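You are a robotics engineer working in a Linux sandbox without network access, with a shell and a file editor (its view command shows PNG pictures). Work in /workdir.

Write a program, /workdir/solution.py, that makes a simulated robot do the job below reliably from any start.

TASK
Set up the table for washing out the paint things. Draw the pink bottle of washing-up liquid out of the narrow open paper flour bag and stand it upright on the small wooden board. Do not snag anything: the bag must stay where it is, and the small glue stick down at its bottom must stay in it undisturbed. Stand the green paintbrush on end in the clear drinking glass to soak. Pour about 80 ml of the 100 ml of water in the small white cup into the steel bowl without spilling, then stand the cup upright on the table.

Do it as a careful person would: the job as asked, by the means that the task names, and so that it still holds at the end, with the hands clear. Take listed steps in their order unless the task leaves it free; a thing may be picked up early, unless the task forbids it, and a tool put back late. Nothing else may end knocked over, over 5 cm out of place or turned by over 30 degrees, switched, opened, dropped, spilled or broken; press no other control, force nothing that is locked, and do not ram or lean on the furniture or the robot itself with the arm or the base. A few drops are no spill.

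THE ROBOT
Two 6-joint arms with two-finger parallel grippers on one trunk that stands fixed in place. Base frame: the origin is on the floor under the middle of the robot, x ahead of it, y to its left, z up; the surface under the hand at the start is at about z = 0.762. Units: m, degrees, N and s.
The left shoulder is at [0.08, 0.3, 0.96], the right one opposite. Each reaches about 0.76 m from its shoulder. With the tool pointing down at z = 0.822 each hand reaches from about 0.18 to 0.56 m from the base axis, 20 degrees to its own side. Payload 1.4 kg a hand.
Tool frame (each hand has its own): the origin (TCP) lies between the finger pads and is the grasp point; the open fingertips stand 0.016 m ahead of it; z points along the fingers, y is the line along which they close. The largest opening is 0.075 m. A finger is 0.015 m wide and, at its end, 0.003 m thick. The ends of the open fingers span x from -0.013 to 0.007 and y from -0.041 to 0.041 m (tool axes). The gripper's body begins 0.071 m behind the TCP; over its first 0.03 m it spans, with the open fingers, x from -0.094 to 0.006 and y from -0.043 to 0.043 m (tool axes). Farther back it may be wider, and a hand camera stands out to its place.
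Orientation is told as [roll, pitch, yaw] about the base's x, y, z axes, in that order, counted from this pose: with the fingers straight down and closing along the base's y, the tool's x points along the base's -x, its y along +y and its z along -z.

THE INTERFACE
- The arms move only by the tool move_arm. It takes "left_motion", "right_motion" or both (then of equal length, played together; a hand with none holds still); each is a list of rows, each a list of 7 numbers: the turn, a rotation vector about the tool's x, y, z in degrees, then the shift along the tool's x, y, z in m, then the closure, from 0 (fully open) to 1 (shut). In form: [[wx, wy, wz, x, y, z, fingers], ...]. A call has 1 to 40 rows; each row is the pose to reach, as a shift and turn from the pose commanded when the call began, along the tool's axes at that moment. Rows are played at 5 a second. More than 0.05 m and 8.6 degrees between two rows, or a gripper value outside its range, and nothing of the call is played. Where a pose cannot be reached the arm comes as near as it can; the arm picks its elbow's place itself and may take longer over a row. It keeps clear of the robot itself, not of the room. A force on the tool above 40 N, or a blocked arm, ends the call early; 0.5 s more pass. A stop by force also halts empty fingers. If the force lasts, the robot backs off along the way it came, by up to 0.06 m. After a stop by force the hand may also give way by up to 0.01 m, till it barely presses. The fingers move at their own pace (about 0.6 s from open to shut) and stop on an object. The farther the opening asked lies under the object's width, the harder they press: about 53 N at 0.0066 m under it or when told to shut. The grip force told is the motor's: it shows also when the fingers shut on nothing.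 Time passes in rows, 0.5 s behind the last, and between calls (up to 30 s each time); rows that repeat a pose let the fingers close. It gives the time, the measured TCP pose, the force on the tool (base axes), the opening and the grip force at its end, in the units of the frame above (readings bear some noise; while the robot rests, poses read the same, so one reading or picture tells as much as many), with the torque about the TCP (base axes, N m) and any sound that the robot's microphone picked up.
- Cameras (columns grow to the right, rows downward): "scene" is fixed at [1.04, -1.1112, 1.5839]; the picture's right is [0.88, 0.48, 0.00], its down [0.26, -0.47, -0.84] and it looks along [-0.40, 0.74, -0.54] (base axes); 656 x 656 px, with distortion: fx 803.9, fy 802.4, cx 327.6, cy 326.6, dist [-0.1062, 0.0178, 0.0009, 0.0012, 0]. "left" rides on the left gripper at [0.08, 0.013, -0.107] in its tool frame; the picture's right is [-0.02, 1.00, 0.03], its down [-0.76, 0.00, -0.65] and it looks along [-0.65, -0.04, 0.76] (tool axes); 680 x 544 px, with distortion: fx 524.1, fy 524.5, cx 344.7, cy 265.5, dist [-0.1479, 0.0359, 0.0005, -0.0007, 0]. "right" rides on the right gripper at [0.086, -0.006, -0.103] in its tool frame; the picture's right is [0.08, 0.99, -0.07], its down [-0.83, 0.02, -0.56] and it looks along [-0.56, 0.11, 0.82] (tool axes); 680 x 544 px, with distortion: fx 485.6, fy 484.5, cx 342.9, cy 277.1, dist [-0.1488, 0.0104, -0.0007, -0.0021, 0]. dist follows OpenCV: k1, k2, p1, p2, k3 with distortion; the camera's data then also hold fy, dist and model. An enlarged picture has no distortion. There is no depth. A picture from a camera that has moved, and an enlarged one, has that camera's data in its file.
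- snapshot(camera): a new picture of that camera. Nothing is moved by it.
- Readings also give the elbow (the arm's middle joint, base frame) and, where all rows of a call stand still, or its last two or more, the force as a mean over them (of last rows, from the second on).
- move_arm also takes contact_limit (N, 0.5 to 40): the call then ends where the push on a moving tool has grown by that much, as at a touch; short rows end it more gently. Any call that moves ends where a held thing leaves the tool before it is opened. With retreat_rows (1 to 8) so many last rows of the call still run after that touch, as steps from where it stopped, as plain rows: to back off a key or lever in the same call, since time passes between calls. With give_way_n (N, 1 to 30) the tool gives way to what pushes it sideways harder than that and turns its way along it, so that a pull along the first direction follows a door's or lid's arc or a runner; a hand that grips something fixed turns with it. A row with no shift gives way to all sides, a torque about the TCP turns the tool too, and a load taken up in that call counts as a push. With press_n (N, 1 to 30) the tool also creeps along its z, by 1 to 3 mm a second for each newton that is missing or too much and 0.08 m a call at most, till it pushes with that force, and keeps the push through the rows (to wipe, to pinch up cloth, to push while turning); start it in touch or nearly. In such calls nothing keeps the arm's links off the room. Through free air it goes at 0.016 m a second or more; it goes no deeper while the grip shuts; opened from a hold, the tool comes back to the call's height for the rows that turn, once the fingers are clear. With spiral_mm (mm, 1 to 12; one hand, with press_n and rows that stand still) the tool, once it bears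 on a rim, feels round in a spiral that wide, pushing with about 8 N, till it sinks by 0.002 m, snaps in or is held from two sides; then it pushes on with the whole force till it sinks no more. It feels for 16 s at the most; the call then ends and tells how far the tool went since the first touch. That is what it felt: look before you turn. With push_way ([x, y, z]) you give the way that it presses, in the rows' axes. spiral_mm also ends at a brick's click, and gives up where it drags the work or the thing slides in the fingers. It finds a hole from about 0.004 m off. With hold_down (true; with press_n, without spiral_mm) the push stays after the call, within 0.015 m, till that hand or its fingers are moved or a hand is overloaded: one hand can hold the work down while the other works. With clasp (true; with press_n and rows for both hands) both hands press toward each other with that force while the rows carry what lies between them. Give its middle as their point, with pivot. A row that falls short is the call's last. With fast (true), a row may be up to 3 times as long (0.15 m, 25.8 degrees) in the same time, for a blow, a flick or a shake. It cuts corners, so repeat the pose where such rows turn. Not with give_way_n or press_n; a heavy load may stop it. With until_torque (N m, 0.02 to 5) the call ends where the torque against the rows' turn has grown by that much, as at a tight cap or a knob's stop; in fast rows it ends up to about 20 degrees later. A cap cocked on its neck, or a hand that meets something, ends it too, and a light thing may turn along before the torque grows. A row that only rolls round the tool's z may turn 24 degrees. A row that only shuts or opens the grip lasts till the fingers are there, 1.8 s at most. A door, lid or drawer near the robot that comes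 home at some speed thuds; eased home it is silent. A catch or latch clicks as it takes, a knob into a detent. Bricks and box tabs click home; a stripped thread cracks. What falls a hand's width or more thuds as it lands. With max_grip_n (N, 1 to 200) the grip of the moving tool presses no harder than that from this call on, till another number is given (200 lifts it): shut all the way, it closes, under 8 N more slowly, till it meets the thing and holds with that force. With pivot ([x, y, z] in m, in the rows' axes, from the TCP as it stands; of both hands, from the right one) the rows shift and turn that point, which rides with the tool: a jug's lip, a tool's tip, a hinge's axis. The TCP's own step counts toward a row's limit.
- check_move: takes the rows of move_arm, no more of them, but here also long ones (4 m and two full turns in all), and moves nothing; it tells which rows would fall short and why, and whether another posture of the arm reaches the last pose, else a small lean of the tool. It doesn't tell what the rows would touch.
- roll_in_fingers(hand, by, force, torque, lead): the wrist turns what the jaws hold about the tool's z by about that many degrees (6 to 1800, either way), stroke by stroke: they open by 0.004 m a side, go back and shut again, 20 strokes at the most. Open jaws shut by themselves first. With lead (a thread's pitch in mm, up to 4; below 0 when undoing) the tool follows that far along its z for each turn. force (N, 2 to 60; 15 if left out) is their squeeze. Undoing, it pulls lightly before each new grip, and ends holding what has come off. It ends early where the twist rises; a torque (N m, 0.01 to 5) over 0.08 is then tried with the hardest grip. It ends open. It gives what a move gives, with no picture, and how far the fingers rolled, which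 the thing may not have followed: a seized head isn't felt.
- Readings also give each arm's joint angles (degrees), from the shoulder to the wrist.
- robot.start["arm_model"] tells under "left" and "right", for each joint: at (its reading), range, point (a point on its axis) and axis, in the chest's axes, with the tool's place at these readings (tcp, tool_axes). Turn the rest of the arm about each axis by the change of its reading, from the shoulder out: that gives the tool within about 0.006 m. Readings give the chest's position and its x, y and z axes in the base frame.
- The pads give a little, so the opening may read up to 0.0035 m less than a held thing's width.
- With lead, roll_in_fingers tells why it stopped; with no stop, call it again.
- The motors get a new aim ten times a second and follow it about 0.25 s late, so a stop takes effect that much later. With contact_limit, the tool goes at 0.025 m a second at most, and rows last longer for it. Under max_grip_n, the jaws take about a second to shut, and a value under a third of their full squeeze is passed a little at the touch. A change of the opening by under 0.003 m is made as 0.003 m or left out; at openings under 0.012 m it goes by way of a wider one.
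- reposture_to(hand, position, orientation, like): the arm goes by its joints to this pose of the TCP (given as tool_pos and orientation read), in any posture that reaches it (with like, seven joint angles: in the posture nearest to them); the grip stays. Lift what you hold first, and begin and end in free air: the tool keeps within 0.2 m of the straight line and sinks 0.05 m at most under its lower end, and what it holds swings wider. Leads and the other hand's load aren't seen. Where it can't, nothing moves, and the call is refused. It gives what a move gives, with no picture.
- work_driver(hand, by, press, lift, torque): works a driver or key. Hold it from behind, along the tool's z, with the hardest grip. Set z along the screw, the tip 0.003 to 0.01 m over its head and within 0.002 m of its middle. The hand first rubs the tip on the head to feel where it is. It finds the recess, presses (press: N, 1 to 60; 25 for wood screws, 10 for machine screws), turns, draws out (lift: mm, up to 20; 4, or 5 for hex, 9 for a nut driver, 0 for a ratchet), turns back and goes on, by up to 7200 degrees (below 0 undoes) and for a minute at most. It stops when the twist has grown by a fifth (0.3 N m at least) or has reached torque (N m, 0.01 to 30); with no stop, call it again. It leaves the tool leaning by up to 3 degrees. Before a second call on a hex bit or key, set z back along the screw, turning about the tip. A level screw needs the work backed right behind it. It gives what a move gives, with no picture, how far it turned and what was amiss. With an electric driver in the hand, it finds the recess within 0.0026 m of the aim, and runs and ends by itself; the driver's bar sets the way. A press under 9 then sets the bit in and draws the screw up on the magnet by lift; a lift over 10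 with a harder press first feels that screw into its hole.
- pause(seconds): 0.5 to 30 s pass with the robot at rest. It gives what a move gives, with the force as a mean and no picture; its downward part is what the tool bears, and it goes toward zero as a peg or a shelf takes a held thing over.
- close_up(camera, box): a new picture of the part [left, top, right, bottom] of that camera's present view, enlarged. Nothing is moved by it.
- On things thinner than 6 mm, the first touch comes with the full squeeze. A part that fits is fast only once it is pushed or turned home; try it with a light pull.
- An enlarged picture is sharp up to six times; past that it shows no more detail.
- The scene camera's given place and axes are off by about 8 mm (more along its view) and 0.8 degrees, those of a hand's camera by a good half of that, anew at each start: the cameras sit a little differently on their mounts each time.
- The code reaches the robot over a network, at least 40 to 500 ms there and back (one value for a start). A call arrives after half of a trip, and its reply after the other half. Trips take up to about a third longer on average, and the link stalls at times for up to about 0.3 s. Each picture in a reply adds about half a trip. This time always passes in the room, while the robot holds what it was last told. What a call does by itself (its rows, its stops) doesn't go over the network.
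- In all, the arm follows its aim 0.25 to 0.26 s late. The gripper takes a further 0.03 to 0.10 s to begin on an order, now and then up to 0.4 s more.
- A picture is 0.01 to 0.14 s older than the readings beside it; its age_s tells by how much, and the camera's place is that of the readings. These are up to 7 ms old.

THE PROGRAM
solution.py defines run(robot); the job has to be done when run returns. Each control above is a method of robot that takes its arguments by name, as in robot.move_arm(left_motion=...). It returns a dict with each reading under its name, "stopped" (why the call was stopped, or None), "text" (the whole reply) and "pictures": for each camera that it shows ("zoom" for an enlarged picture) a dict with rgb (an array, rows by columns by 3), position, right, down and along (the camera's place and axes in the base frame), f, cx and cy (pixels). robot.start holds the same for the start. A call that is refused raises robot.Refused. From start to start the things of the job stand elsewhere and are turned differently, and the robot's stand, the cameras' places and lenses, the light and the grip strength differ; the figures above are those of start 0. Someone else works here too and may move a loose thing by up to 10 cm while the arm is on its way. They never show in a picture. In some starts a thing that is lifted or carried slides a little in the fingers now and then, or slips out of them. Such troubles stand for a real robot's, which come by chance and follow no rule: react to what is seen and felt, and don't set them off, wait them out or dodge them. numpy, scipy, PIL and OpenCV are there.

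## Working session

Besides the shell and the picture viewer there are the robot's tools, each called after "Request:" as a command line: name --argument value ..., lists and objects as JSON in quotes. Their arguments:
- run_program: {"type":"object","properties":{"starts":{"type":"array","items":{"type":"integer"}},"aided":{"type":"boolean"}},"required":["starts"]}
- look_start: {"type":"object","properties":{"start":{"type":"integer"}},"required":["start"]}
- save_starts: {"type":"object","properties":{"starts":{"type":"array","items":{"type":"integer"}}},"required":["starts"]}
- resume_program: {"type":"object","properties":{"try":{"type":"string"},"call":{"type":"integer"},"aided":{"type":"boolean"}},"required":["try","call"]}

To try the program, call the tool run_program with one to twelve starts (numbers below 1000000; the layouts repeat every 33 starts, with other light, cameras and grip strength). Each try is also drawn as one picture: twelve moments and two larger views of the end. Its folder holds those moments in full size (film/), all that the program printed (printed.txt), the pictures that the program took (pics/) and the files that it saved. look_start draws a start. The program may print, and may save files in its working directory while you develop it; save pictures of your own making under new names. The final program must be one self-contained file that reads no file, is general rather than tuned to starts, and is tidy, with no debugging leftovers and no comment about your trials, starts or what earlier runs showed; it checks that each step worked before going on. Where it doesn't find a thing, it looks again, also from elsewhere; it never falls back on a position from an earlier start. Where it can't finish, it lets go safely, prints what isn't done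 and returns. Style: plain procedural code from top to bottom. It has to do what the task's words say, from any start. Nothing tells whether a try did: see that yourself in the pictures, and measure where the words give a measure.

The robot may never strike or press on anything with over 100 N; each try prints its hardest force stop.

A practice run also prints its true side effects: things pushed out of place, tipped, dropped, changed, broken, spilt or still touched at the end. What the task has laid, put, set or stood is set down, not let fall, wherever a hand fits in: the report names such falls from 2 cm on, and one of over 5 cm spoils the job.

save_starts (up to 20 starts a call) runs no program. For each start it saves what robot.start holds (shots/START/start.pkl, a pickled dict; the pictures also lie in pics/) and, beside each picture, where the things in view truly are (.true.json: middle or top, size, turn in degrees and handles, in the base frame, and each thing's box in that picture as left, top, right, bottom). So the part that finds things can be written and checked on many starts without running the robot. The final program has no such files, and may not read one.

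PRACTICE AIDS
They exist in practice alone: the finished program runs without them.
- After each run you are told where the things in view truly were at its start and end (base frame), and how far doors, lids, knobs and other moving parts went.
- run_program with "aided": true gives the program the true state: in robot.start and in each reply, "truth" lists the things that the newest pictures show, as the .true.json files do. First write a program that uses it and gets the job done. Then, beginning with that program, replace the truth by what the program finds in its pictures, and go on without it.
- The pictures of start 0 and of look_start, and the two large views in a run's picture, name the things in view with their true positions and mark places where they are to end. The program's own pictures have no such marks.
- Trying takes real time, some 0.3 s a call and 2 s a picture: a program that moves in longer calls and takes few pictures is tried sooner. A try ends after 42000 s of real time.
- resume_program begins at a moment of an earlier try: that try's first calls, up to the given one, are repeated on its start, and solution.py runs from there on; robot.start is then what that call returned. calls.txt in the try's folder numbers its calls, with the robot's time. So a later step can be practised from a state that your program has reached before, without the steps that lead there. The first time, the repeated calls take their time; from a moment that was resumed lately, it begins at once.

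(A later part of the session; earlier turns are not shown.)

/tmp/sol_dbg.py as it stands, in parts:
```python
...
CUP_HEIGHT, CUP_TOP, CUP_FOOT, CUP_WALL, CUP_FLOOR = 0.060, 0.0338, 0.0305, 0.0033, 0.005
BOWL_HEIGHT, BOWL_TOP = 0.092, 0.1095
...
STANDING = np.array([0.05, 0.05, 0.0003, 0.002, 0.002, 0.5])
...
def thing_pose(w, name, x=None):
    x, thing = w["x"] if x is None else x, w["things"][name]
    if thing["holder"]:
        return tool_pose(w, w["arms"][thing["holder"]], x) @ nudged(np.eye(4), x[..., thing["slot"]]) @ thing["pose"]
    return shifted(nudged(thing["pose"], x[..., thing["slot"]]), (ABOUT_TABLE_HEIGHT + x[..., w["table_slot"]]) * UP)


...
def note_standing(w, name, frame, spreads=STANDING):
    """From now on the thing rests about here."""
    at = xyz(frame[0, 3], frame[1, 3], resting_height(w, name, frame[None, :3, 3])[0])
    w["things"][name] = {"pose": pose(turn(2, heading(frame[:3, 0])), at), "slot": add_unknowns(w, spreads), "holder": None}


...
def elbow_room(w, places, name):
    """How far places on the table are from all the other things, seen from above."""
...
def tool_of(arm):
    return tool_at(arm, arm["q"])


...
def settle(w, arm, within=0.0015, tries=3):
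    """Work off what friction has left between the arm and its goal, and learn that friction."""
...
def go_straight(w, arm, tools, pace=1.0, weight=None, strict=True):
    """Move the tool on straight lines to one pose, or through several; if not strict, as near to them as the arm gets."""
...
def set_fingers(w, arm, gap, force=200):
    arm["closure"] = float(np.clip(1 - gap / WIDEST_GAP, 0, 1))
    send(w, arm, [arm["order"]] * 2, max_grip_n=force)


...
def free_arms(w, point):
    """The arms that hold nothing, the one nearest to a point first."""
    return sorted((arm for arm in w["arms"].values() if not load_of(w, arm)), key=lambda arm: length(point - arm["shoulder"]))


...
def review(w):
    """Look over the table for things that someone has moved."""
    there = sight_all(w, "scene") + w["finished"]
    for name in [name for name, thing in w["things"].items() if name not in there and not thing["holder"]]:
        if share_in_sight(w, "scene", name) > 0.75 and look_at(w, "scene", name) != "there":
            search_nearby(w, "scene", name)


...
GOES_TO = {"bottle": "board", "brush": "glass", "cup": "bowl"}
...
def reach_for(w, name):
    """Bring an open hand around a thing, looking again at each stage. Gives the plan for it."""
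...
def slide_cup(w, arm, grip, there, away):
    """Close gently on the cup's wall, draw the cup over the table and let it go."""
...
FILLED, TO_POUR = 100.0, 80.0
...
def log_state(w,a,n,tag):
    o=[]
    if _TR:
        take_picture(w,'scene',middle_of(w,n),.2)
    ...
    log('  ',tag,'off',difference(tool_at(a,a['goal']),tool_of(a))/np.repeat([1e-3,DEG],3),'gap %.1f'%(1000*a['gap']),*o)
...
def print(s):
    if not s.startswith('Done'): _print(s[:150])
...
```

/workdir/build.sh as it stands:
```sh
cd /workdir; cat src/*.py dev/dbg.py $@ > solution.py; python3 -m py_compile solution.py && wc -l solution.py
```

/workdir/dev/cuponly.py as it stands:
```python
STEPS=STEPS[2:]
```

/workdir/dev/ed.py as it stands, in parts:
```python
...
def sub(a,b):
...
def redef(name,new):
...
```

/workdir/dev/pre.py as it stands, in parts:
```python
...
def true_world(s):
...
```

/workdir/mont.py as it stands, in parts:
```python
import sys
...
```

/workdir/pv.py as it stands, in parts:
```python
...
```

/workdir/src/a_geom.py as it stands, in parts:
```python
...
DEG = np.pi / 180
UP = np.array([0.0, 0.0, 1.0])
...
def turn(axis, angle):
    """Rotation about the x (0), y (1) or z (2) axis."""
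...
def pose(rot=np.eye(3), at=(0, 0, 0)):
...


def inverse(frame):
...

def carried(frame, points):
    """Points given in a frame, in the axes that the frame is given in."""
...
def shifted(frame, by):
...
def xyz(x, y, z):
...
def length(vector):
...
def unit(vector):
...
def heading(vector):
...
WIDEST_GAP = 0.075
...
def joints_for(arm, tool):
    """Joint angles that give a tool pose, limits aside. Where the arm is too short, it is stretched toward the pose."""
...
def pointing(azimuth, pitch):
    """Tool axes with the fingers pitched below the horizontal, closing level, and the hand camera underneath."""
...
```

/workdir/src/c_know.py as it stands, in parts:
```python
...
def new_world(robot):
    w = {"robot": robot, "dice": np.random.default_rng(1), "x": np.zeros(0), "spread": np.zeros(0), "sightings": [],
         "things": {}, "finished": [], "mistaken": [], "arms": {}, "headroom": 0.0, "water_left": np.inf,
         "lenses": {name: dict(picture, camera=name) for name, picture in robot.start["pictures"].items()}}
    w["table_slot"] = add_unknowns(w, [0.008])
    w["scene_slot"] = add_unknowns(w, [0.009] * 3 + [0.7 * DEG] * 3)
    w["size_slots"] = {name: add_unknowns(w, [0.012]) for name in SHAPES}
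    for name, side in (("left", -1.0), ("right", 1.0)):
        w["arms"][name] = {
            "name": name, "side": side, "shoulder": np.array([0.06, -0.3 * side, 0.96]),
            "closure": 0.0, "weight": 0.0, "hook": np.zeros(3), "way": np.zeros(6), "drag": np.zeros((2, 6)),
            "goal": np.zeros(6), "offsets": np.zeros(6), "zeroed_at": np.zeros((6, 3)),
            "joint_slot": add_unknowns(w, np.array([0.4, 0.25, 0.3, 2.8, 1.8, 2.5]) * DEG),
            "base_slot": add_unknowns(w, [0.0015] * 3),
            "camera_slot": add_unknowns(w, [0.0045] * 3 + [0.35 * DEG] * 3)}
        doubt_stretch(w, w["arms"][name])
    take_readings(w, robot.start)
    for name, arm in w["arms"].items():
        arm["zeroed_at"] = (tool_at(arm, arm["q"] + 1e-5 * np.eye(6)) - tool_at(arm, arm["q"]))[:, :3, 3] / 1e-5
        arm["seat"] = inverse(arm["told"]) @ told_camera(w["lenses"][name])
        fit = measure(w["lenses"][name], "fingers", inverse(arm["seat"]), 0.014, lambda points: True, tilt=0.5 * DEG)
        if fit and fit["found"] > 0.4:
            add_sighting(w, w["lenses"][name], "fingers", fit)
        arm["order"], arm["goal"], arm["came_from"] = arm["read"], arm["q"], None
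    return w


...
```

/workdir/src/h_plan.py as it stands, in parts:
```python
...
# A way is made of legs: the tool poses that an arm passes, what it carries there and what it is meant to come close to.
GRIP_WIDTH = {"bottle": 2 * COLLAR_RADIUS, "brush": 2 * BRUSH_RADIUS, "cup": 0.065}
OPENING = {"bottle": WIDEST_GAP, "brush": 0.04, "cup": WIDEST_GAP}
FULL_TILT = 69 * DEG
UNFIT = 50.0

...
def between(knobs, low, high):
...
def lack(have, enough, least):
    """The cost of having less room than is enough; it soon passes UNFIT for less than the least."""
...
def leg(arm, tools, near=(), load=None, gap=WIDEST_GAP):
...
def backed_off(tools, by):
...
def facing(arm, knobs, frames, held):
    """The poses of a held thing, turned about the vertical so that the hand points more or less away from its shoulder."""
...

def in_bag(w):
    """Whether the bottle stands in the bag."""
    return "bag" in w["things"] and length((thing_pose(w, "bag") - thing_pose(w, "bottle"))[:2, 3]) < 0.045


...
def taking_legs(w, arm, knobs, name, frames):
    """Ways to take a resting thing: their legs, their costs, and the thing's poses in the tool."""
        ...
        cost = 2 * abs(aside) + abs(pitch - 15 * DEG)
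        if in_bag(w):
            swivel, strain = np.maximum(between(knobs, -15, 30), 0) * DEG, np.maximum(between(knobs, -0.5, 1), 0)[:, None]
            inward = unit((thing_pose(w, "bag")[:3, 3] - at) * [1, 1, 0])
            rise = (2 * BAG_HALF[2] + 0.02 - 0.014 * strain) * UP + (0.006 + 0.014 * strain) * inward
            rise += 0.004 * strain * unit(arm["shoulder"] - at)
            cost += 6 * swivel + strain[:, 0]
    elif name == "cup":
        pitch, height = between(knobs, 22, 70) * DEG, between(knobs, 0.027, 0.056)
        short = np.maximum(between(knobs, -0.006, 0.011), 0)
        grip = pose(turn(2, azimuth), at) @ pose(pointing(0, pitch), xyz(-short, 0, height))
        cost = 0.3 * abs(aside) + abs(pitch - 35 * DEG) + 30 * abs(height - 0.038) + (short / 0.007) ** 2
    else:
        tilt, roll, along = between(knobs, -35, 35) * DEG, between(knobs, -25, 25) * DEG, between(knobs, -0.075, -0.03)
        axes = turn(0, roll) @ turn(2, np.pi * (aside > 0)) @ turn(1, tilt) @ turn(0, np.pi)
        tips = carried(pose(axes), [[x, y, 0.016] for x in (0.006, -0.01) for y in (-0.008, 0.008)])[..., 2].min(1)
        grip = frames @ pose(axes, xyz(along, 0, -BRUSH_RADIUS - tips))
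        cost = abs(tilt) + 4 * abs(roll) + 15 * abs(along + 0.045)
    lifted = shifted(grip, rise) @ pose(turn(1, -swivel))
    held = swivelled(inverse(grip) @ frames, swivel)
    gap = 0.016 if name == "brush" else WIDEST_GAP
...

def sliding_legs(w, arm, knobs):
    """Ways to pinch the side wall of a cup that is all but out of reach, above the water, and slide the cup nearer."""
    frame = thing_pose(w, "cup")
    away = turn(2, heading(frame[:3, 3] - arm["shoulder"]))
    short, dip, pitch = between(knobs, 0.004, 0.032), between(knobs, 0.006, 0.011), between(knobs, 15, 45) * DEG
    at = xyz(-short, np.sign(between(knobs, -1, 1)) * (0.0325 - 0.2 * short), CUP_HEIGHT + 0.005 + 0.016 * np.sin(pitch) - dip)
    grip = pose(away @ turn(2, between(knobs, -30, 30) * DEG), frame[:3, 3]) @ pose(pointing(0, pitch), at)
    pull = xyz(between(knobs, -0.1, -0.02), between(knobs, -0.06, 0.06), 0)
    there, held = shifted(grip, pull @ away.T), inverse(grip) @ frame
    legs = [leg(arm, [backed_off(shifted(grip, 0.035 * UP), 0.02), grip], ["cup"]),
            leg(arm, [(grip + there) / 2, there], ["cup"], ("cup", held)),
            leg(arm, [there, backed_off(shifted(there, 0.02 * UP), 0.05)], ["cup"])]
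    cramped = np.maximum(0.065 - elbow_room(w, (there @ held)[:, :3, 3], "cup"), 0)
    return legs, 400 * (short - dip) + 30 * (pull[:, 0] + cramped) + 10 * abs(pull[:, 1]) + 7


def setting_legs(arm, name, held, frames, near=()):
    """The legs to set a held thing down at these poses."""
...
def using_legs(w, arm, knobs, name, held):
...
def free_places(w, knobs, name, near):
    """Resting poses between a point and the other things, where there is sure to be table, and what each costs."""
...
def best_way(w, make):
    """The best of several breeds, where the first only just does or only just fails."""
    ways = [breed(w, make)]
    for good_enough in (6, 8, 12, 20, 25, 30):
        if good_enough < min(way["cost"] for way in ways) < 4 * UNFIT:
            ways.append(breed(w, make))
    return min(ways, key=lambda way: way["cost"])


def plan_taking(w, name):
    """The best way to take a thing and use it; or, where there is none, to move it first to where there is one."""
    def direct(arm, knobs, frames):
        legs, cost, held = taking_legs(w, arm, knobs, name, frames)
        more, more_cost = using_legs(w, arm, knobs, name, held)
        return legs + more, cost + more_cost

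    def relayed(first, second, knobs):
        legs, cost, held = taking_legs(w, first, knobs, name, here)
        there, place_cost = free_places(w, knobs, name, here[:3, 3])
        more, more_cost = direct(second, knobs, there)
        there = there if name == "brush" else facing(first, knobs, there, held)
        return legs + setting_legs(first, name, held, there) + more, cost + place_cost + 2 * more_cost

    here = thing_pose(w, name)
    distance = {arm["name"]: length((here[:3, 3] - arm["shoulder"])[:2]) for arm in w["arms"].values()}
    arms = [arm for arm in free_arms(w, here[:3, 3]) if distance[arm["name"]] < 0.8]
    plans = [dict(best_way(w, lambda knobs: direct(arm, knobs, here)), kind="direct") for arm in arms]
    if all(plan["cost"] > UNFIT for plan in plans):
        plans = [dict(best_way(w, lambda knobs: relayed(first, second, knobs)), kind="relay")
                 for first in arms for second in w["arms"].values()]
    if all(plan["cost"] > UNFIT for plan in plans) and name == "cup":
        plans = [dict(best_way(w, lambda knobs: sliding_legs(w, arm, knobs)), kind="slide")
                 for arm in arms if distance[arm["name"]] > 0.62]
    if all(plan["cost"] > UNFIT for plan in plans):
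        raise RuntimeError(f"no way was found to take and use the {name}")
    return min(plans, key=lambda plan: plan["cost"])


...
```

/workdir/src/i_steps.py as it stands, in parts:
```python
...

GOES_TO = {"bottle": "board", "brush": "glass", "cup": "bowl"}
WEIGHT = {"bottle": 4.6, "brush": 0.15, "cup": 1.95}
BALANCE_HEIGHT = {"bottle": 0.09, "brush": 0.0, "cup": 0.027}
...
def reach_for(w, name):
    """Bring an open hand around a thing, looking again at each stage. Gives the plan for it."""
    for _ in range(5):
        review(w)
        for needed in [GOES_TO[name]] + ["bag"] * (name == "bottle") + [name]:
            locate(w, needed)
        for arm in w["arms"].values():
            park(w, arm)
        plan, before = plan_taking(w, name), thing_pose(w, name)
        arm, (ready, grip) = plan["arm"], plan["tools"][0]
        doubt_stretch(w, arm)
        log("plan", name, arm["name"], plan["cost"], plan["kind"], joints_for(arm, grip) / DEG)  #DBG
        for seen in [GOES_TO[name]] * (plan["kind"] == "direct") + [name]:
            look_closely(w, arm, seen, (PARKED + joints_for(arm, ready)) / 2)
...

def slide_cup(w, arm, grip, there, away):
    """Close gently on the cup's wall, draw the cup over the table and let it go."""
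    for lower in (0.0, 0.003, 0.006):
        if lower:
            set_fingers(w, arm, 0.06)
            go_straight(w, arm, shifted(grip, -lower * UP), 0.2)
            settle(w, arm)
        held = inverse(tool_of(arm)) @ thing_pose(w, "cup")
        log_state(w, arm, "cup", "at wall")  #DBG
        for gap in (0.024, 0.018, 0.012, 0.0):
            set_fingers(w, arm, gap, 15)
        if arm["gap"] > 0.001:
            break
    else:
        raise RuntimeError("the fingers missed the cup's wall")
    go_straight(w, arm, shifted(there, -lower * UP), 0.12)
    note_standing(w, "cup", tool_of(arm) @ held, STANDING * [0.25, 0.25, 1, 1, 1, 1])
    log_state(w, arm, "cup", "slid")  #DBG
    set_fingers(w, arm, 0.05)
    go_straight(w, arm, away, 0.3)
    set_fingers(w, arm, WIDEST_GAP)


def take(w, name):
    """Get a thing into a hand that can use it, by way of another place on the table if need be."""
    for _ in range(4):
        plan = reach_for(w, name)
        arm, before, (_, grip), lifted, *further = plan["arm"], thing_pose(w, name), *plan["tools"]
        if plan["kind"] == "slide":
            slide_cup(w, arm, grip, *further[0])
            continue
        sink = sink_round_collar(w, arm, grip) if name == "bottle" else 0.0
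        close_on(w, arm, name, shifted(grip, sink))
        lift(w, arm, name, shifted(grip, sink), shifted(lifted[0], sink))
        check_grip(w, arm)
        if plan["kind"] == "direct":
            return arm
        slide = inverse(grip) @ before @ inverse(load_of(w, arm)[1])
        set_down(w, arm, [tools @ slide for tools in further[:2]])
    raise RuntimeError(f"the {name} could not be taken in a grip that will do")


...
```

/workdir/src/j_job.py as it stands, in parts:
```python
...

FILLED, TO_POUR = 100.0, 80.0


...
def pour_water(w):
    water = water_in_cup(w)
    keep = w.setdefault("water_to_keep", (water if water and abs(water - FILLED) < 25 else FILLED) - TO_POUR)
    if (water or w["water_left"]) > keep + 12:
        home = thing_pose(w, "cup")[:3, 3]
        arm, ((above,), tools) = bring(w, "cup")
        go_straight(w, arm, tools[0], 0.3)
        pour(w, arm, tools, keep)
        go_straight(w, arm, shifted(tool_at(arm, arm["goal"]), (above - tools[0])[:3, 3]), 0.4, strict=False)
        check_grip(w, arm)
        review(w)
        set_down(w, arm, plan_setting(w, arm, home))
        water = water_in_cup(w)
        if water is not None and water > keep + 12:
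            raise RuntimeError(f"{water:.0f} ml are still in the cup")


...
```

```bash
cd /workdir; cp -r src /tmp/src_bak20; cat dev/ed.py; python3 - <<'E'
exec(open('dev/ed.py').read())
sub('''        pitch, height = between(knobs, 22, 70) * DEG, between(knobs, 0.027, 0.056)
        short = np.maximum(between(knobs, -0.006, 0.011), 0)
''','''        pitch, height = between(knobs, 22, 70) * DEG, between(knobs, 0.025, 0.054)
        short = np.maximum(between(knobs, -0.006, 0.011), 0)
''')
sub('''        cost = 0.3 * abs(aside) + abs(pitch - 35 * DEG) + 30 * abs(height - 0.038) + (short / 0.007) ** 2
''','''        cost = 0.3 * abs(aside) + abs(pitch - 35 * DEG) + 100 * abs(height - 0.031) + (short / 0.007) ** 2
        cost += SHAKY * np.clip(np.maximum(height - 0.04, short - 0.006) / 0.004, 0, 1)
''')
sub('UNFIT = 50.0','SHAKY, UNFIT = 25.0, 50.0')
redef('sliding_legs','''def sliding_legs(w, arm, knobs, name):
    """Ways to pinch the wall of a cup or bowl that is all but out of reach, at the rim, and slide it nearer."""
    frame, side = thing_pose(w, name), np.sign(between(knobs, -1, 1))
    away = turn(2, heading(frame[:3, 3] - arm["shoulder"]))
    if name == "cup":
        short, dip, pitch = between(knobs, 0.004, 0.032), between(knobs, 0.006, 0.011), between(knobs, 15, 45) * DEG
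        at = xyz(-short, side * (0.0325 - 0.2 * short), CUP_HEIGHT + 0.005 + 0.016 * np.sin(pitch) - dip)
        grip = pose(away @ turn(2, between(knobs, -30, 30) * DEG), frame[:3, 3]) @ pose(pointing(0, pitch), at)
        pull = xyz(between(knobs, -0.1, -0.02), between(knobs, -0.06, 0.06), 0)
        cost, radius = 400 * (short - dip) + 30 * pull[:, 0] + 10 * abs(pull[:, 1]) + 7, CUP_TOP
    else:
        lean, slant, veer = between(knobs, 15, 42) * DEG, between(knobs, -45, 45) * DEG, between(knobs, -50, 50) * DEG
        axes = turn(1, lean) @ turn(0, slant) @ turn(2, side * np.pi / 2) @ turn(0, np.pi)
        grip = pose(away @ turn(2, between(knobs, 110, 250) * DEG), frame[:3, 3]) @ pose(axes, [BOWL_TOP - 0.003, 0, BOWL_HEIGHT])
        pull = -0.04 * turn(2, veer)[..., 0]
        cost, radius = 10 * (lean - 15 * DEG) + abs(slant) + 3 * abs(veer), BOWL_TOP
    there = shifted(grip, pull @ away.T)
    legs = [leg(arm, [backed_off(shifted(grip, 0.035 * UP), 0.02), grip], [name]),
            leg(arm, [(grip + there) / 2, there], [name]),
            leg(arm, [there, backed_off(shifted(there, 0.02 * UP), 0.05)], [name])]
    free = np.min([elbow_room(w, frame[:3, 3] + share * pull @ away.T, name) for share in (0.5, 1)], 0) - radius
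    return legs, cost + lack(free, 0.03, 0.005)
''')
redef('plan_taking','''def plan_taking(w, name):
    """The best way to take a thing and use it; or, where there is no safe one, to move it first to where there is."""
    def direct(arm, knobs, frames):
        legs, cost, held = taking_legs(w, arm, knobs, name, frames)
        more, more_cost = using_legs(w, arm, knobs, name, held)
        return legs + more, cost + more_cost

    def relayed(first, second, knobs):
        legs, cost, held = taking_legs(w, first, knobs, name, here)
        there, place_cost = free_places(w, knobs, name, here[:3, 3])
        more, more_cost = direct(second, knobs, there)
        there = there if name == "brush" else facing(first, knobs, there, held)
        return legs + setting_legs(first, name, held, there) + more, cost + place_cost + 2 * more_cost

    here, plans = thing_pose(w, name), []
    arms = [arm for arm in free_arms(w, here[:3, 3]) if distance_to(w, arm, name) < 0.8 + BOWL_TOP * (name == "bowl")]
    if name in GRIP_WIDTH:
        plans += [dict(best_way(w, lambda knobs: direct(arm, knobs, here)), kind="direct") for arm in arms]
    if name in GRIP_WIDTH and all(plan["cost"] > SHAKY for plan in plans):
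        plans += [dict(best_way(w, lambda knobs: relayed(first, second, knobs)), kind="relay")
                  for first in arms for second in w["arms"].values()]
    if name in ("cup", "bowl") and all(plan["cost"] > SHAKY for plan in plans):
        plans += [dict(best_way(w, lambda knobs: sliding_legs(w, arm, knobs, name)), kind="slide")
                  for arm in arms if distance_to(w, arm, name) > 0.62]
    if all(plan["cost"] > UNFIT for plan in plans):
        raise RuntimeError(f"no way was found to take and use the {name}")
    return min(plans, key=lambda plan: plan["cost"])
''')
sub('''def in_bag(w):''','''def distance_to(w, arm, name):
    """How far a thing is from an arm's shoulder, seen from above."""
    return length((thing_pose(w, name)[:3, 3] - arm["shoulder"])[:2])


def in_bag(w):''')
redef('slide_cup','''def slide_nearer(w, name, plan):
    """Close gently on the wall of the cup or bowl, draw it over the table and let it go."""
    arm, ((_, grip), _, (there, away)) = plan["arm"], plan["tools"]
    for lower in (0.0, 0.003, 0.006):
        if lower:
            set_fingers(w, arm, 0.06)
            go_straight(w, arm, shifted(grip, -lower * UP), 0.2)
            settle(w, arm)
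        held = inverse(tool_of(arm)) @ thing_pose(w, name)
        log_state(w, arm, name, "at wall")  #DBG
        for gap in (0.024, 0.018, 0.012, 0.0):
            set_fingers(w, arm, gap, 15 if name == "cup" else 8)
        if arm["gap"] > 0.001:
            break
    else:
        raise RuntimeError(f"the fingers missed the {name}'s wall")
    log_state(w, arm, name, "pinched")  #DBG
    go_straight(w, arm, shifted(there, -lower * UP), 0.12)
    note_standing(w, name, tool_of(arm) @ held, STANDING * [0.25, 0.25, 1, 1, 1, 1])
    log_state(w, arm, name, "slid")  #DBG
    set_fingers(w, arm, 0.05)
    go_straight(w, arm, away, 0.3)
    set_fingers(w, arm, WIDEST_GAP)
''')
sub('''        arm, before, (_, grip), lifted, *further = plan["arm"], thing_pose(w, name), *plan["tools"]
        if plan["kind"] == "slide":
            slide_cup(w, arm, grip, *further[0])
            continue
''','''        if plan["kind"] == "slide":
            slide_nearer(w, name, plan)
            continue
        arm, before, (_, grip), lifted, *further = plan["arm"], thing_pose(w, name), *plan["tools"]
''')
sub('''another place on the table if need be."""
    for _ in range(4):''','''another place on the table if need be."""
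    for _ in range(5):''')
sub('''        for needed in [GOES_TO[name]] + ["bag"] * (name == "bottle") + [name]:
''','''        for needed in [GOES_TO.get(name, "cup")] + ["bag"] * (name == "bottle") + [name]:
''')
sub('''        home = thing_pose(w, "cup")[:3, 3]
''','''        if w["bowl_may_shift"] and min(distance_to(w, arm, "bowl") for arm in w["arms"].values()) > FARTHEST_BOWL:
            w["bowl_may_shift"] = False
            slide_nearer(w, "bowl", reach_for(w, "bowl"))
        home = thing_pose(w, "cup")[:3, 3]
''')
sub('FILLED, TO_POUR = 100.0, 80.0','FILLED, TO_POUR = 100.0, 80.0\nFARTHEST_BOWL = 0.72')
sub('"water_left": np.inf,','"water_left": np.inf, "bowl_may_shift": True,')
E
bash build.sh dev/cuponly.py; cat dev/pre.py | head -50; cat > /tmp/b.py <<'E'
exec(open('/workdir/dev/pre.py').read())
np.set_printoptions(precision=0)
def show(w):
    p=plan_taking(w,'cup');o=f" {p['arm']['name'][0]} {p['cost']:.1f} {p['kind']}"
    held=inverse(p['tools'][0][1])@thing_pose(w,'cup');b=thing_pose(w,'bowl')[:3,3];g=inverse(held)
    o+=f" p{np.arcsin(-p['tools'][0][1][2,2])/DEG:.0f} z{g[2,3]*1000:.0f} sh{length(g[:2,3])*1000:.0f}"
    if p['kind']=='direct':
        c=p["tools"][3]@held;d=-c[-1][2,:3]*[1,1,0];lip=carried(c,[unit(d)*CUP_TOP+UP*.06])[:,0]-b
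        return o+f" psi{((heading(d)-heading(inverse(held)[:3,2]))/DEG+180)%360-180:.0f} off{length(lip[1,:2])*1000:.0f} h{lip[1,2]*1000:.0f}-{lip[-1,2]*1000:.0f}"
    to=(p['tools'][2][0] if p['kind']=='slide' else p['tools'][2][1])@held
    o+=f" by{(to-thing_pose(w,'cup'))[:2,3]*1000} >"
    note_standing(w,'cup',to);return o+show(w)
for s in map(int,sys.argv[1:]):
    w=true_world(s);o=f'{s:2d}';t=time.time()
    note_standing(w,'bottle',thing_pose(w,'board'));del w['things']['brush']
    try:
        if min(distance_to(w,a,'bowl') for a in w['arms'].values())>FARTHEST_BOWL:
            p=plan_taking(w,'bowl');g=p['tools'][0][1];o+=f" BOWL {p['cost']:.1f} {joints_for(p['arm'],g)/DEG} at{(g-thing_pose(w,'bowl'))[:3,3]*1000} lean{np.arcsin(abs(g[2,1]))/DEG:.0f}"
            note_standing(w,'bowl',shifted(thing_pose(w,'bowl'),(p['tools'][2][0]-g)[:3,3]))
        o+=show(w)
    except RuntimeError as e: o+=' NONE'
    print(o,f'{time.time()-t:.0f}s')
E
cat dev/par.sh; bash dev/par.sh /tmp/b.py
```

```text
import re,glob
def _find(t):
    r=[f for f in sorted(glob.glob('/workdir/src/*.py')) if t in open(f).read()];assert len(r)==1,(t,r);return r[0]
def sub(a,b):
    f=_find(a);s=open(f).read();assert s.count(a)==1,(a,s.count(a));open(f,'w').write(s.replace(a,b))
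def redef(name,new):
    f=_find('\ndef '+name+'(');s=open(f).read();i=s.index('\ndef '+name+'(')+1;m=re.search(r'\n\n\n(?=\S)',s[i:]);j=i+m.start() if m else len(s.rstrip('\n'))
    open(f,'w').write(s[:i]+new.strip('\n')+s[j:] if new else s[:i-3]+s[j:])
2062 solution.py
import os;os.environ['OMP_NUM_THREADS']='1';os.environ['OPENBLAS_NUM_THREADS']='1'
import sys,pickle,time,glob;sys.path.insert(0,'/workdir')
from tab import truth
from mont import mont
for _f in sorted(glob.glob('/workdir/src/*.py')): exec(compile(open(_f).read(),_f,'exec'))
np.set_printoptions(precision=2,suppress=True,linewidth=200)
FITS=[]
def log(*a): pass
def log_pic(*a): pass
def log_move(*a): pass
def log_fit(w,p,n,f):
    if f: FITS.append((n,f))
def tpose(t,n):
    c=np.array(t['centre'],float)
    if n!='brush': c[2]=t['foot_top_z'][0]
    return pose(turn(2,t['yaw']*DEG),c)
def dbgim(m,txt='',W=260):
    view,at,w=m['dbg'];im=np.clip(view['rgb'],0,255).astype(np.uint8);s=W/im.shape[0];im=cv2.resize(im,(W,W),interpolation=cv2.INTER_CUBIC)
    for a,k in zip(at,w): cv2.circle(im,tuple(np.round(((a+.5)*s-.5)*8).astype(int)),5,(0,255,255) if k>.5 else (255,0,0),-1,cv2.LINE_AA,3)
    cv2.putText(im,f"{m['found']:.2f} "+txt,(20,14),0,.45,(255,255,0));return im
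class Still:
    def __init__(s,k): s.start=pickle.load(open(f'/workdir/shots/{k}/start.pkl','rb'))
    def snapshot(s,camera): return {'pictures':{camera:s.start['pictures'][camera]}}
    def close_up(s,camera,box): return {'pictures':{'zoom':s.start['pictures'][camera]}}
def true_world(s):
    T=truth(s);w=new_world(Still(s))
    if s==7: T['glass']=dict(centre=[.68,-.02,.8],yaw=0,foot_top_z=[.76,0])
    if 'bag' not in T:
        b=T['bottle'];T['bag']=dict(b,centre=list(carried(tpose(b,'bottle'),[[.015,0,0]])[0]))
    for n in THINGS: note_standing(w,n,tpose(T[n],n))
    for a in w['arms'].values(): a['read']=PARKED;a['goal']=PARKED
    refresh_arms(w);return w
def loadrun(r):
    r=r.split('_');L=pickle.load(open(f'/workdir/runs/{int(r[0]):03d}_start{r[1]}/log.pkl','rb'));return L
def at_pic(L,i):
    l=L['pics'][i];w=pickle.loads(l['w']);w['lenses']=L['lenses'];p=dict(l['pic']);p['rgb']=cv2.imdecode(p['rgb'],1)[...,::-1].copy();return w,p
def unwrap(p,frame):
    eye=inverse(frame)[:3,3];z=np.arange(.062,-.004,-.00025)[:,None];a=heading(eye)+np.pi+np.linspace(-1,1,130);r=CUP_FOOT-CUP_WALL+(CUP_TOP-CUP_FOOT)*z/CUP_HEIGHT
    im=sample(p['rgb'].astype(np.float32),pixels(p,carried(frame,xyz(r*np.cos(a),r*np.sin(a),z).reshape(-1,3)))).reshape(len(z),-1,3)
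    im=np.clip(im*230/np.percentile(im,97),0,255).astype(np.uint8)
    for k in range(0,61,5): im[8+4*(60-k),:8 if k%10==0 else 4]=(255,0,0)
    cv2.putText(im,'el%.0f'%(np.arcsin(unit(eye-.05*UP)[2])/DEG),(60,255),0,.4,(255,255,0));return im
_ap=at_pic
def at_pic(L,i):
    w,p=_ap(L,i)
    for a in w['arms'].values():
        if 'stretch_slot' not in a: doubt_stretch(w,a)
    return w,p
_ap2=at_pic
def at_pic(L,i):
par () 
{ 
    python3 $1 $(seq 0 16) > v/a.txt 2>&1 & python3 $1 $(seq 17 32) > v/b.txt 2>&1;
    wait;
    cat v/a.txt v/b.txt
}
par $1
 0 BOWL 1.5 [ -1.  69.  37.  32. 112.  44.] at[-77. -73.  92.] lean16 r 6.2 direct p37 z31 sh5 psi-53 off52 h134-100 9s
 1 r 3.1 direct p37 z31 sh1 psi-45 off4 h125-96 2s
 2 r 3.4 direct p39 z31 sh2 psi-44 off6 h115-101 6s
 3 r 3.8 direct p42 z31 sh0 psi-33 off3 h113-104 2s
 4 r 3.1 direct p44 z31 sh0 psi13 off3 h100-84 2s
 5 r 13.4 slide p19 z63 sh35 by[-104.   43.] > r 3.1 direct p35 z31 sh0 psi43 off10 h104-72 19s
 6 r 3.1 direct p36 z31 sh0 psi-43 off11 h136-107 5s
 7 r 4.3 direct p35 z31 sh2 psi48 off34 h149-106 5s
 8 r 3.2 direct p36 z31 sh0 psi-43 off4 h123-92 4s
 9 l 20.3 relay p33 z39 sh5 by[-131. -207.] > r 7.9 direct p35 z30 sh6 psi58 off63 h182-127 158s
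10 r 3.3 direct p37 z31 sh1 psi44 off15 h143-93 4s
11 r 4.9 direct p34 z33 sh3 psi-46 off19 h111-100 5s
12 r 3.9 direct p53 z32 sh0 psi27 off11 h116-82 1s
13 r 1.8 slide p26 z61 sh32 by[-100.    7.] > r 4.4 direct p37 z31 sh5 psi-54 off29 h115-103 63s
14 r 3.9 direct p45 z31 sh0 psi31 off15 h148-123 5s
15 r 3.8 direct p37 z32 sh3 psi-45 off6 h116-76 3s
16 r 3.1 direct p36 z32 sh2 psi46 off6 h129-96 4s
17 r 15.5 slide p23 z64 sh37 by[-84. -58.] > r 6.2 direct p38 z31 sh6 psi55 off56 h162-123 29s
18 r 3.3 direct p39 z31 sh0 psi-33 off1 h114-68 4s
19 r 3.6 direct p38 z31 sh2 psi-38 off12 h140-107 5s
20 r 4.1 direct p35 z31 sh3 psi-50 off23 h118-114 2s
21 r 4.1 direct p38 z31 sh5 psi54 off24 h128-115 3s
22 r 3.6 direct p37 z31 sh4 psi52 off4 h115-82 5s
23 r 3.1 direct p35 z31 sh2 psi-48 off11 h132-104 3s
24 r 3.2 direct p36 z31 sh0 psi-43 off11 h130-104 2s
25 r 3.5 direct p37 z31 sh1 psi-36 off10 h137-91 4s
26 r 3.7 direct p37 z30 sh3 psi-49 off12 h130-102 4s
27 r 7.0 direct p30 z38 sh3 psi36 off5 h123-111 6s
28 r 4.1 direct p38 z31 sh5 psi52 off19 h127-104 3s
29 BOWL 3.7 [ -2.  71.  37.  27. 117.  62.] at[-95. -47.  92.] lean29 r 10.2 direct p37 z31 sh6 psi-67 off66 h161-132 8s
30 r 3.3 direct p37 z31 sh1 psi-42 off9 h141-81 9s
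31 l 12.1 relay p36 z32 sh0 by[-57. -67.] > r 4.7 direct p37 z31 sh6 psi54 off34 h141-104 95s
32 r 3.9 direct p37 z32 sh3 psi50 off16 h139-83 3s
```

```bash
cd /workdir; python3 - <<'E'
exec(open('dev/ed.py').read())
sub('GOES_TO = {"bottle": "board", "brush": "glass", "cup": "bowl"}\n','')
sub('GRIP_WIDTH = {','GOES_TO = {"bottle": "board", "brush": "glass", "cup": "bowl"}\nGRIP_WIDTH = {')
sub('''    if name in GRIP_WIDTH:
        plans += [dict(best_way(w, lambda knobs: direct(arm, knobs, here)), kind="direct") for arm in arms]
    if name in GRIP_WIDTH and all(plan["cost"] > SHAKY for plan in plans):
        plans += [dict(best_way(w, lambda knobs: relayed(first, second, knobs)), kind="relay")
                  for first in arms for second in w["arms"].values()]
''','''    users = [arm for arm in w["arms"].values() if name in GOES_TO and distance_to(w, arm, GOES_TO[name]) < 0.82]
    plans = [dict(best_way(w, lambda knobs: direct(first, knobs, here)), kind="direct")
             for first in arms for second in users if first is second]
    if all(plan["cost"] > SHAKY for plan in plans):
        plans += [dict(best_way(w, lambda knobs: relayed(first, second, knobs)), kind="relay")
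                  for first in arms for second in users]
''')
sub('here, plans = thing_pose(w, name), []','here = thing_pose(w, name)')
sub('for good_enough in (6, 8, 12, 20, 25, 30):','for good_enough in (5, 6, 8, 12, 20, 30):')
E
bash build.sh dev/cuponly.py; cat dev/sum.py
```

```text
2063 solution.py
import sys,glob,re,numpy as np
for d in sorted(glob.glob('/workdir/runs/%03d_*'%int(sys.argv[1]))):
    T=open(d+'/log.txt').read();L=T.split('\n')
    ml=re.findall(r'water step (\S+) \S+ ml (\S+)',T)
    th=[l for l in L if ' things ' in l][0];b=np.median([[float(x) for x in m.split()] for m in re.findall(r'\[(.*?)\]',th)],0)
    E=[(np.linalg.norm(np.array([float(x) for x in re.search(r'err \[(.*?)\]',l)[1].split()])-b),l.split()[0],l.split()[1]) for l in L if ' err ' in l]
    G=[(l.split()[0],g) for l in L if 'grip change' in l for g in [[float(x) for x in re.search(r'\[(.*?)\]',l)[1].split()]] if max(map(abs,g))>3.5]
    print(d.split('start')[1],'ml',*[f'{float(b):.0f}({a})' for a,b in ml],'| ref',T.count('REFUSED'),'poor',T.count('poor'),'|',*[k+str(T.count(k)) for k in('AGAIN','MOVED','TROUBLE','MISTAKEN','not confirmed','no route','relay','slide') if k in T],'| err',*['%s:%s:%.0f'%(t,n,e) for e,t,n in sorted(E)[::-1][:2]],'| slides',*[f'{t}:{g[0]:.0f},{g[1]:.0f},{g[2]:.0f}' for t,g in G])
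```

Request:
run_program --starts '[62,128,95,33]' --aided true

```text
start 62: the program ran to its end; ended at 48 s after 35 calls; force stops 0; side effects: none; picture: runs/021_start62/film.png
truly, at the start (base frame, m): washing-up liquid middle [0.635, 0.021, 0.884], turned -85.0 degrees; breakfast board middle [0.63, 0.195, 0.774], turned -84.0 degrees; paintbrush middle [0.452, -0.129, 0.775], turned 28.0 degrees; paint cup middle [0.567, -0.435, 0.799], turned 19.0 degrees; steel bowl middle [0.831, -0.317, 0.815], turned 50.0 degrees; bag of flour middle [0.637, 0.006, 0.862], turned -85.0 degrees; glass middle [0.747, -0.056, 0.817], turned -61.0 degrees
truly, at the end (base frame, m): washing-up liquid middle [0.635, 0.021, 0.884], turned -85.0 degrees; breakfast board middle [0.63, 0.195, 0.774], turned -84.0 degrees; paintbrush middle [0.452, -0.129, 0.775], turned 28.0 degrees; glass top [0.747, -0.056, 0.777], turned -61.0 degrees; paint cup middle [0.567, -0.435, 0.799], turned 19.0 degrees; steel bowl middle [0.831, -0.317, 0.815], turned 50.0 degrees; wall table top [1.636, -0.057, 0.768], turned -81.0 degrees
CRASH

start 128: the program ran to its end; ended at 39 s after 32 calls; force stops 0; side effects: none; picture: runs/021_start128/film.png
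truly, at the start (base frame, m): washing-up liquid middle [0.635, 0.021, 0.884], turned -85.0 degrees; breakfast board middle [0.63, 0.195, 0.774], turned -84.0 degrees; paintbrush middle [0.452, -0.129, 0.775], turned 28.0 degrees; paint cup middle [0.567, -0.435, 0.799], turned 19.0 degrees; steel bowl middle [0.831, -0.317, 0.815], turned 50.0 degrees; bag of flour middle [0.637, 0.006, 0.862], turned -85.0 degrees; glass middle [0.747, -0.056, 0.817], turned -61.0 degrees
truly, at the end (base frame, m): washing-up liquid middle [0.635, 0.021, 0.884], turned -85.0 degrees; breakfast board middle [0.63, 0.195, 0.774], turned -84.0 degrees; paintbrush middle [0.452, -0.129, 0.775], turned 28.0 degrees; glass top [0.747, -0.056, 0.777], turned -61.0 degrees; paint cup middle [0.567, -0.435, 0.799], turned 19.0 degrees; steel bowl middle [0.831, -0.317, 0.815], turned 50.0 degrees; wall table top [1.636, -0.057, 0.768], turned -81.0 degrees
CRASH

start 95: the program ran to its end; ended at 51 s after 34 calls; force stops 0; side effects: none; picture: runs/021_start95/film.png
truly, at the start (base frame, m): washing-up liquid middle [0.635, 0.021, 0.884], turned -85.0 degrees; breakfast board middle [0.63, 0.195, 0.774], turned -84.0 degrees; paintbrush middle [0.452, -0.129, 0.775], turned 28.0 degrees; paint cup middle [0.567, -0.435, 0.799], turned 19.0 degrees; steel bowl middle [0.831, -0.317, 0.815], turned 50.0 degrees; bag of flour middle [0.637, 0.006, 0.862], turned -85.0 degrees; glass middle [0.747, -0.056, 0.817], turned -61.0 degrees
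truly, at the end (base frame, m): washing-up liquid middle [0.635, 0.021, 0.884], turned -85.0 degrees; breakfast board middle [0.63, 0.195, 0.774], turned -84.0 degrees; paintbrush middle [0.452, -0.129, 0.775], turned 28.0 degrees; glass top [0.747, -0.056, 0.777], turned -61.0 degrees; paint cup middle [0.567, -0.435, 0.799], turned 19.0 degrees; steel bowl middle [0.831, -0.317, 0.815], turned 50.0 degrees; wall table top [1.636, -0.057, 0.768], turned -81.0 degrees
CRASH

start 33: the program ran to its end; ended at 41 s after 34 calls; force stops 0; side effects: none; picture: runs/021_start33/film.png
truly, at the start (base frame, m): washing-up liquid middle [0.626, 0.025, 0.878], turned -85.0 degrees; breakfast board middle [0.724, 0.238, 0.768], turned -26.0 degrees; paintbrush middle [0.442, -0.113, 0.769], turned -154.0 degrees; glass top [0.419, -0.296, 0.771], turned 50.0 degrees; paint cup middle [0.652, -0.131, 0.792], turned -92.0 degrees; steel bowl middle [0.794, -0.268, 0.808], turned -100.0 degrees; glass middle [0.419, -0.296, 0.81], turned 50.0 degrees; bag of flour middle [0.628, 0.01, 0.856], turned -85.0 degrees
truly, at the end (base frame, m): washing-up liquid middle [0.626, 0.025, 0.878], turned -85.0 degrees; breakfast board middle [0.724, 0.238, 0.768], turned -26.0 degrees; paintbrush middle [0.442, -0.113, 0.769], turned -154.0 degrees; glass top [0.419, -0.296, 0.771], turned 50.0 degrees; paint cup middle [0.652, -0.131, 0.792], turned -92.0 degrees; steel bowl middle [0.794, -0.268, 0.808], turned -100.0 degrees; wall table top [1.603, 0.216, 0.762], turned -81.0 degrees; glass middle [0.419, -0.296, 0.81], turned 50.0 degrees
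CRASH
```

```bash
cd /workdir; tail -22 runs/021_start62/log.txt | cut -c1-200
```

```text
 41     . 19 scene bag 0.67 misfit 2 
 41     . 20 scene cup 0.86 misfit 0 
 41     . 21 scene bowl 0.85 misfit 8 
 48 plan bowl right 4.80 slide [ -3.5 72.3 36.5 21.4 112.8 62.5]
 48 Traceback (most recent call last):
  File "solution.py", line 2059, in run
    try: _run(robot)
         ~~~~^^^^^^^
  File "solution.py", line 2000, in run
    done = attempt(w, step)
  File "solution.py", line 1976, in attempt
    action(w, *arguments)
    ~~~~~~^^^^^^^^^^^^^^^
  File "solution.py", line 1952, in pour_water
    slide_nearer(w, "bowl", reach_for(w, "bowl"))
                            ~~~~~~~~~^^^^^^^^^^^
  File "solution.py", line 1588, in reach_for
    for seen in [GOES_TO[name]] * (plan["kind"] == "direct") + [name]:
                 ~~~~~~~^^^^^^
KeyError: 'bowl'

 48 end; pictures 22 moves 13 cpu 9.83
```

```bash
cd /workdir; python3 - <<'E'
exec(open('dev/ed.py').read())
sub('''    for _ in range(5):
        review(w)
        for needed in [GOES_TO.get(name, "cup")] + ["bag"] * (name == "bottle") + [name]:
''','''    goals = [GOES_TO[name]] if name in GOES_TO else []
    for _ in range(5):
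        review(w)
        for needed in goals + ["bag"] * (name == "bottle") + [name]:
''')
sub('for seen in [GOES_TO[name]] * (plan["kind"] == "direct") + [name]:','for seen in goals * (plan["kind"] == "direct") + [name]:')
E
bash build.sh dev/cuponly.py
```

```text
2064 solution.py
```

Request:
run_program --starts '[62]' --aided true

```text
start 62: the program ran to its end; ended at 238 s after 161 calls; force stops 0; side effects: none; picture: runs/022_start62/film.png
truly, at the start (base frame, m): washing-up liquid middle [0.635, 0.021, 0.884], turned -85.0 degrees; breakfast board middle [0.63, 0.195, 0.774], turned -84.0 degrees; paintbrush middle [0.452, -0.129, 0.775], turned 28.0 degrees; paint cup middle [0.567, -0.435, 0.799], turned 19.0 degrees; steel bowl middle [0.831, -0.317, 0.815], turned 50.0 degrees; bag of flour middle [0.637, 0.006, 0.862], turned -85.0 degrees; glass middle [0.747, -0.056, 0.817], turned -61.0 degrees
truly, at the end (base frame, m): washing-up liquid middle [0.635, 0.021, 0.884], turned -85.0 degrees; breakfast board middle [0.63, 0.195, 0.774], turned -84.0 degrees; paintbrush middle [0.452, -0.129, 0.775], turned 28.0 degrees; glass top [0.747, -0.056, 0.777], turned -61.0 degrees; paint cup middle [0.572, -0.439, 0.799], turned 4.0 degrees; steel bowl middle [0.796, -0.323, 0.815], turned 39.0 degrees; wall table top [1.636, -0.057, 0.768], turned -81.0 degrees
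```

```bash
cd /workdir; ./lg 22_62 40 130 all | cut -c1-170;  ./lg 22_62 130 300 | cut -c1-170
```

```text
 40 level picture 17
 40 water step 0.19 43.75 ml 99.15
 40 . 18 scene bowl 0.85 misfit 10 
 40 . 18 scene board 0.82 misfit 8 
 40 . 18 scene cup 0.86 misfit 3 
 40 . 18 scene bottle 0.67 misfit 1 
 40 . 18 scene glass 0.67 misfit 2 
 40 . 18 scene brush 0.79 misfit 1 
 40 . 19 scene bag 0.67 misfit 2 
 40 . 20 scene bowl 0.85 misfit 10 
 47 plan bowl right 4.78 slide [ -4.5 72.5 36.5 20.1 110.1 59.6]
 51 . 21 right bowl 0.80 misfit 3 
 54 . 22 right bowl 0.78 misfit 2 
 60 . 23 scene bowl 0.83 misfit 6 
 65 . 24 scene bowl 0.83 misfit 5 
 70 . 25 scene bowl 0.81 misfit 3 
 71 . 26 scene bowl 0.81 misfit 4 
 71 at wall off [-0.8 0.3 -0.2 -0. 0.4 0. ] gap 74.9 #27 err [-3.1 -2.5 -1.2] tilt 0 0
 81 pinched off [-3.4 -0.8 -8.7 -0.2 1.5 0.1] gap 4.6 #28 err [-9.1 3.5 -7.2] tilt 10 0
 88 slid off [ -6. -5.6 -10.9 -0.4 1.6 -0.7] gap 4.3 #29 err [-4. -3.9 -9. ] tilt 11 0
 94 . 30 scene bowl 0.84 misfit 4 
 94 . 30 scene board 0.82 misfit 5 
 94 . 30 scene cup 0.85 misfit 4 
 94 . 30 scene bottle 0.67 misfit 1 
 94 . 30 scene glass 0.68 misfit 1 
 94 . 30 scene brush 0.78 misfit 0 
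 94 . 31 scene bag 0.65 misfit 12 
 94 . 32 scene bowl 0.84 misfit 3 
 94 . 33 scene cup 0.86 misfit 1 
100 plan cup right 10.65 direct [-22.2 44. 109. -26.8 62.9 -18.3]
113 . 34 right bowl 0.80 misfit 0 
116 . 35 right cup 0.73 misfit 4 
119 . 36 right cup 0.83 misfit 3 
125 . 37 right cup 0.72 misfit 3 
130 . 38 right cup 0.71 misfit 2 
132 at grip off [ 0.7 -0.7 -1.3 0.1 -0. 0.4] gap 74.9 #39 err [-3.3 0.1 0.7] tilt 0 0
138 extra weight -0.35
145 lifted off [-1.2 0.2 -0.6 -0.2 -0.1 0.1] gap 64.8 #40 err [-2.4 -0.9 1. ] tilt 0 0
145 grip change [0.8 0.3 0.2] off [-1.2 0.2 -0.6 -0.2 -0.1 0.1] gap 64.8 #43 err [-2.6 -0.8 0.2] tilt 0 0
159 grip change [-0.3 1.4 -0. ] off [-1. 0.7 2.1 -0.2 0.3 -0.1] gap 64.8 #49 err [-4.4 -1.8 0.1] tilt 0 0
162 pour psi -65 lip [-73. 8.5 165.7] 134.81 grip [-5.9 0.2 33.9] pitch 31
169 grip change [-0.3 0.1 0. ] off [-0.2 -0.2 -0.3 0. 0.1 -0.1] gap 64.8 #53 err [-3.1 -1. 1.7] tilt 18 18
181 grip change [-0.1 -0.2 -0.1] off [-1.3 0.5 2.3 0.1 0. -0. ] gap 64.8 #57 err [-3.4 -1.1 1.9] tilt 40 40
189 grip change [ 0.7 -0. -0.2] off [-0.5 1.5 2.5 -0.2 -0.2 0.3] gap 64.8 #61 err [-3.7 -1.7 1.2] tilt 60 59
195 grip change [-0.6 -0.3 0. ] off [-0.4 0.9 1.3 0. 0. -0.1] gap 64.6 #65 err [-3.2 -1.2 1.4] tilt 67 67
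198 poured 66.6 off [-0.1 0.5 0.2 0.1 0.1 -0.1] gap 64.6 #66 err [-3. -1.2 0.9] tilt 67 67
210 grip change [-2.2 -0.4 -0. ] off [ -0.3 1.6 -13.8 0.1 0.8 0.4] gap 64.6 #69 err [-3.3 -1.3 0.4] tilt 1 1
225 down off [ 5. -2.3 3.8 -0.2 -1.3 0.1] gap 61.2 #72 err [-4.7 0.6 2.8] tilt 1 1
235 level picture 74
235 water step 0.20 13.25 ml 19.97
238 end; pictures 75 moves 85 cpu 32.21
```

```bash
cd /workdir; python3 pv.py 4 400 22_62:27,28,29,32
```

```text
(no output)
```

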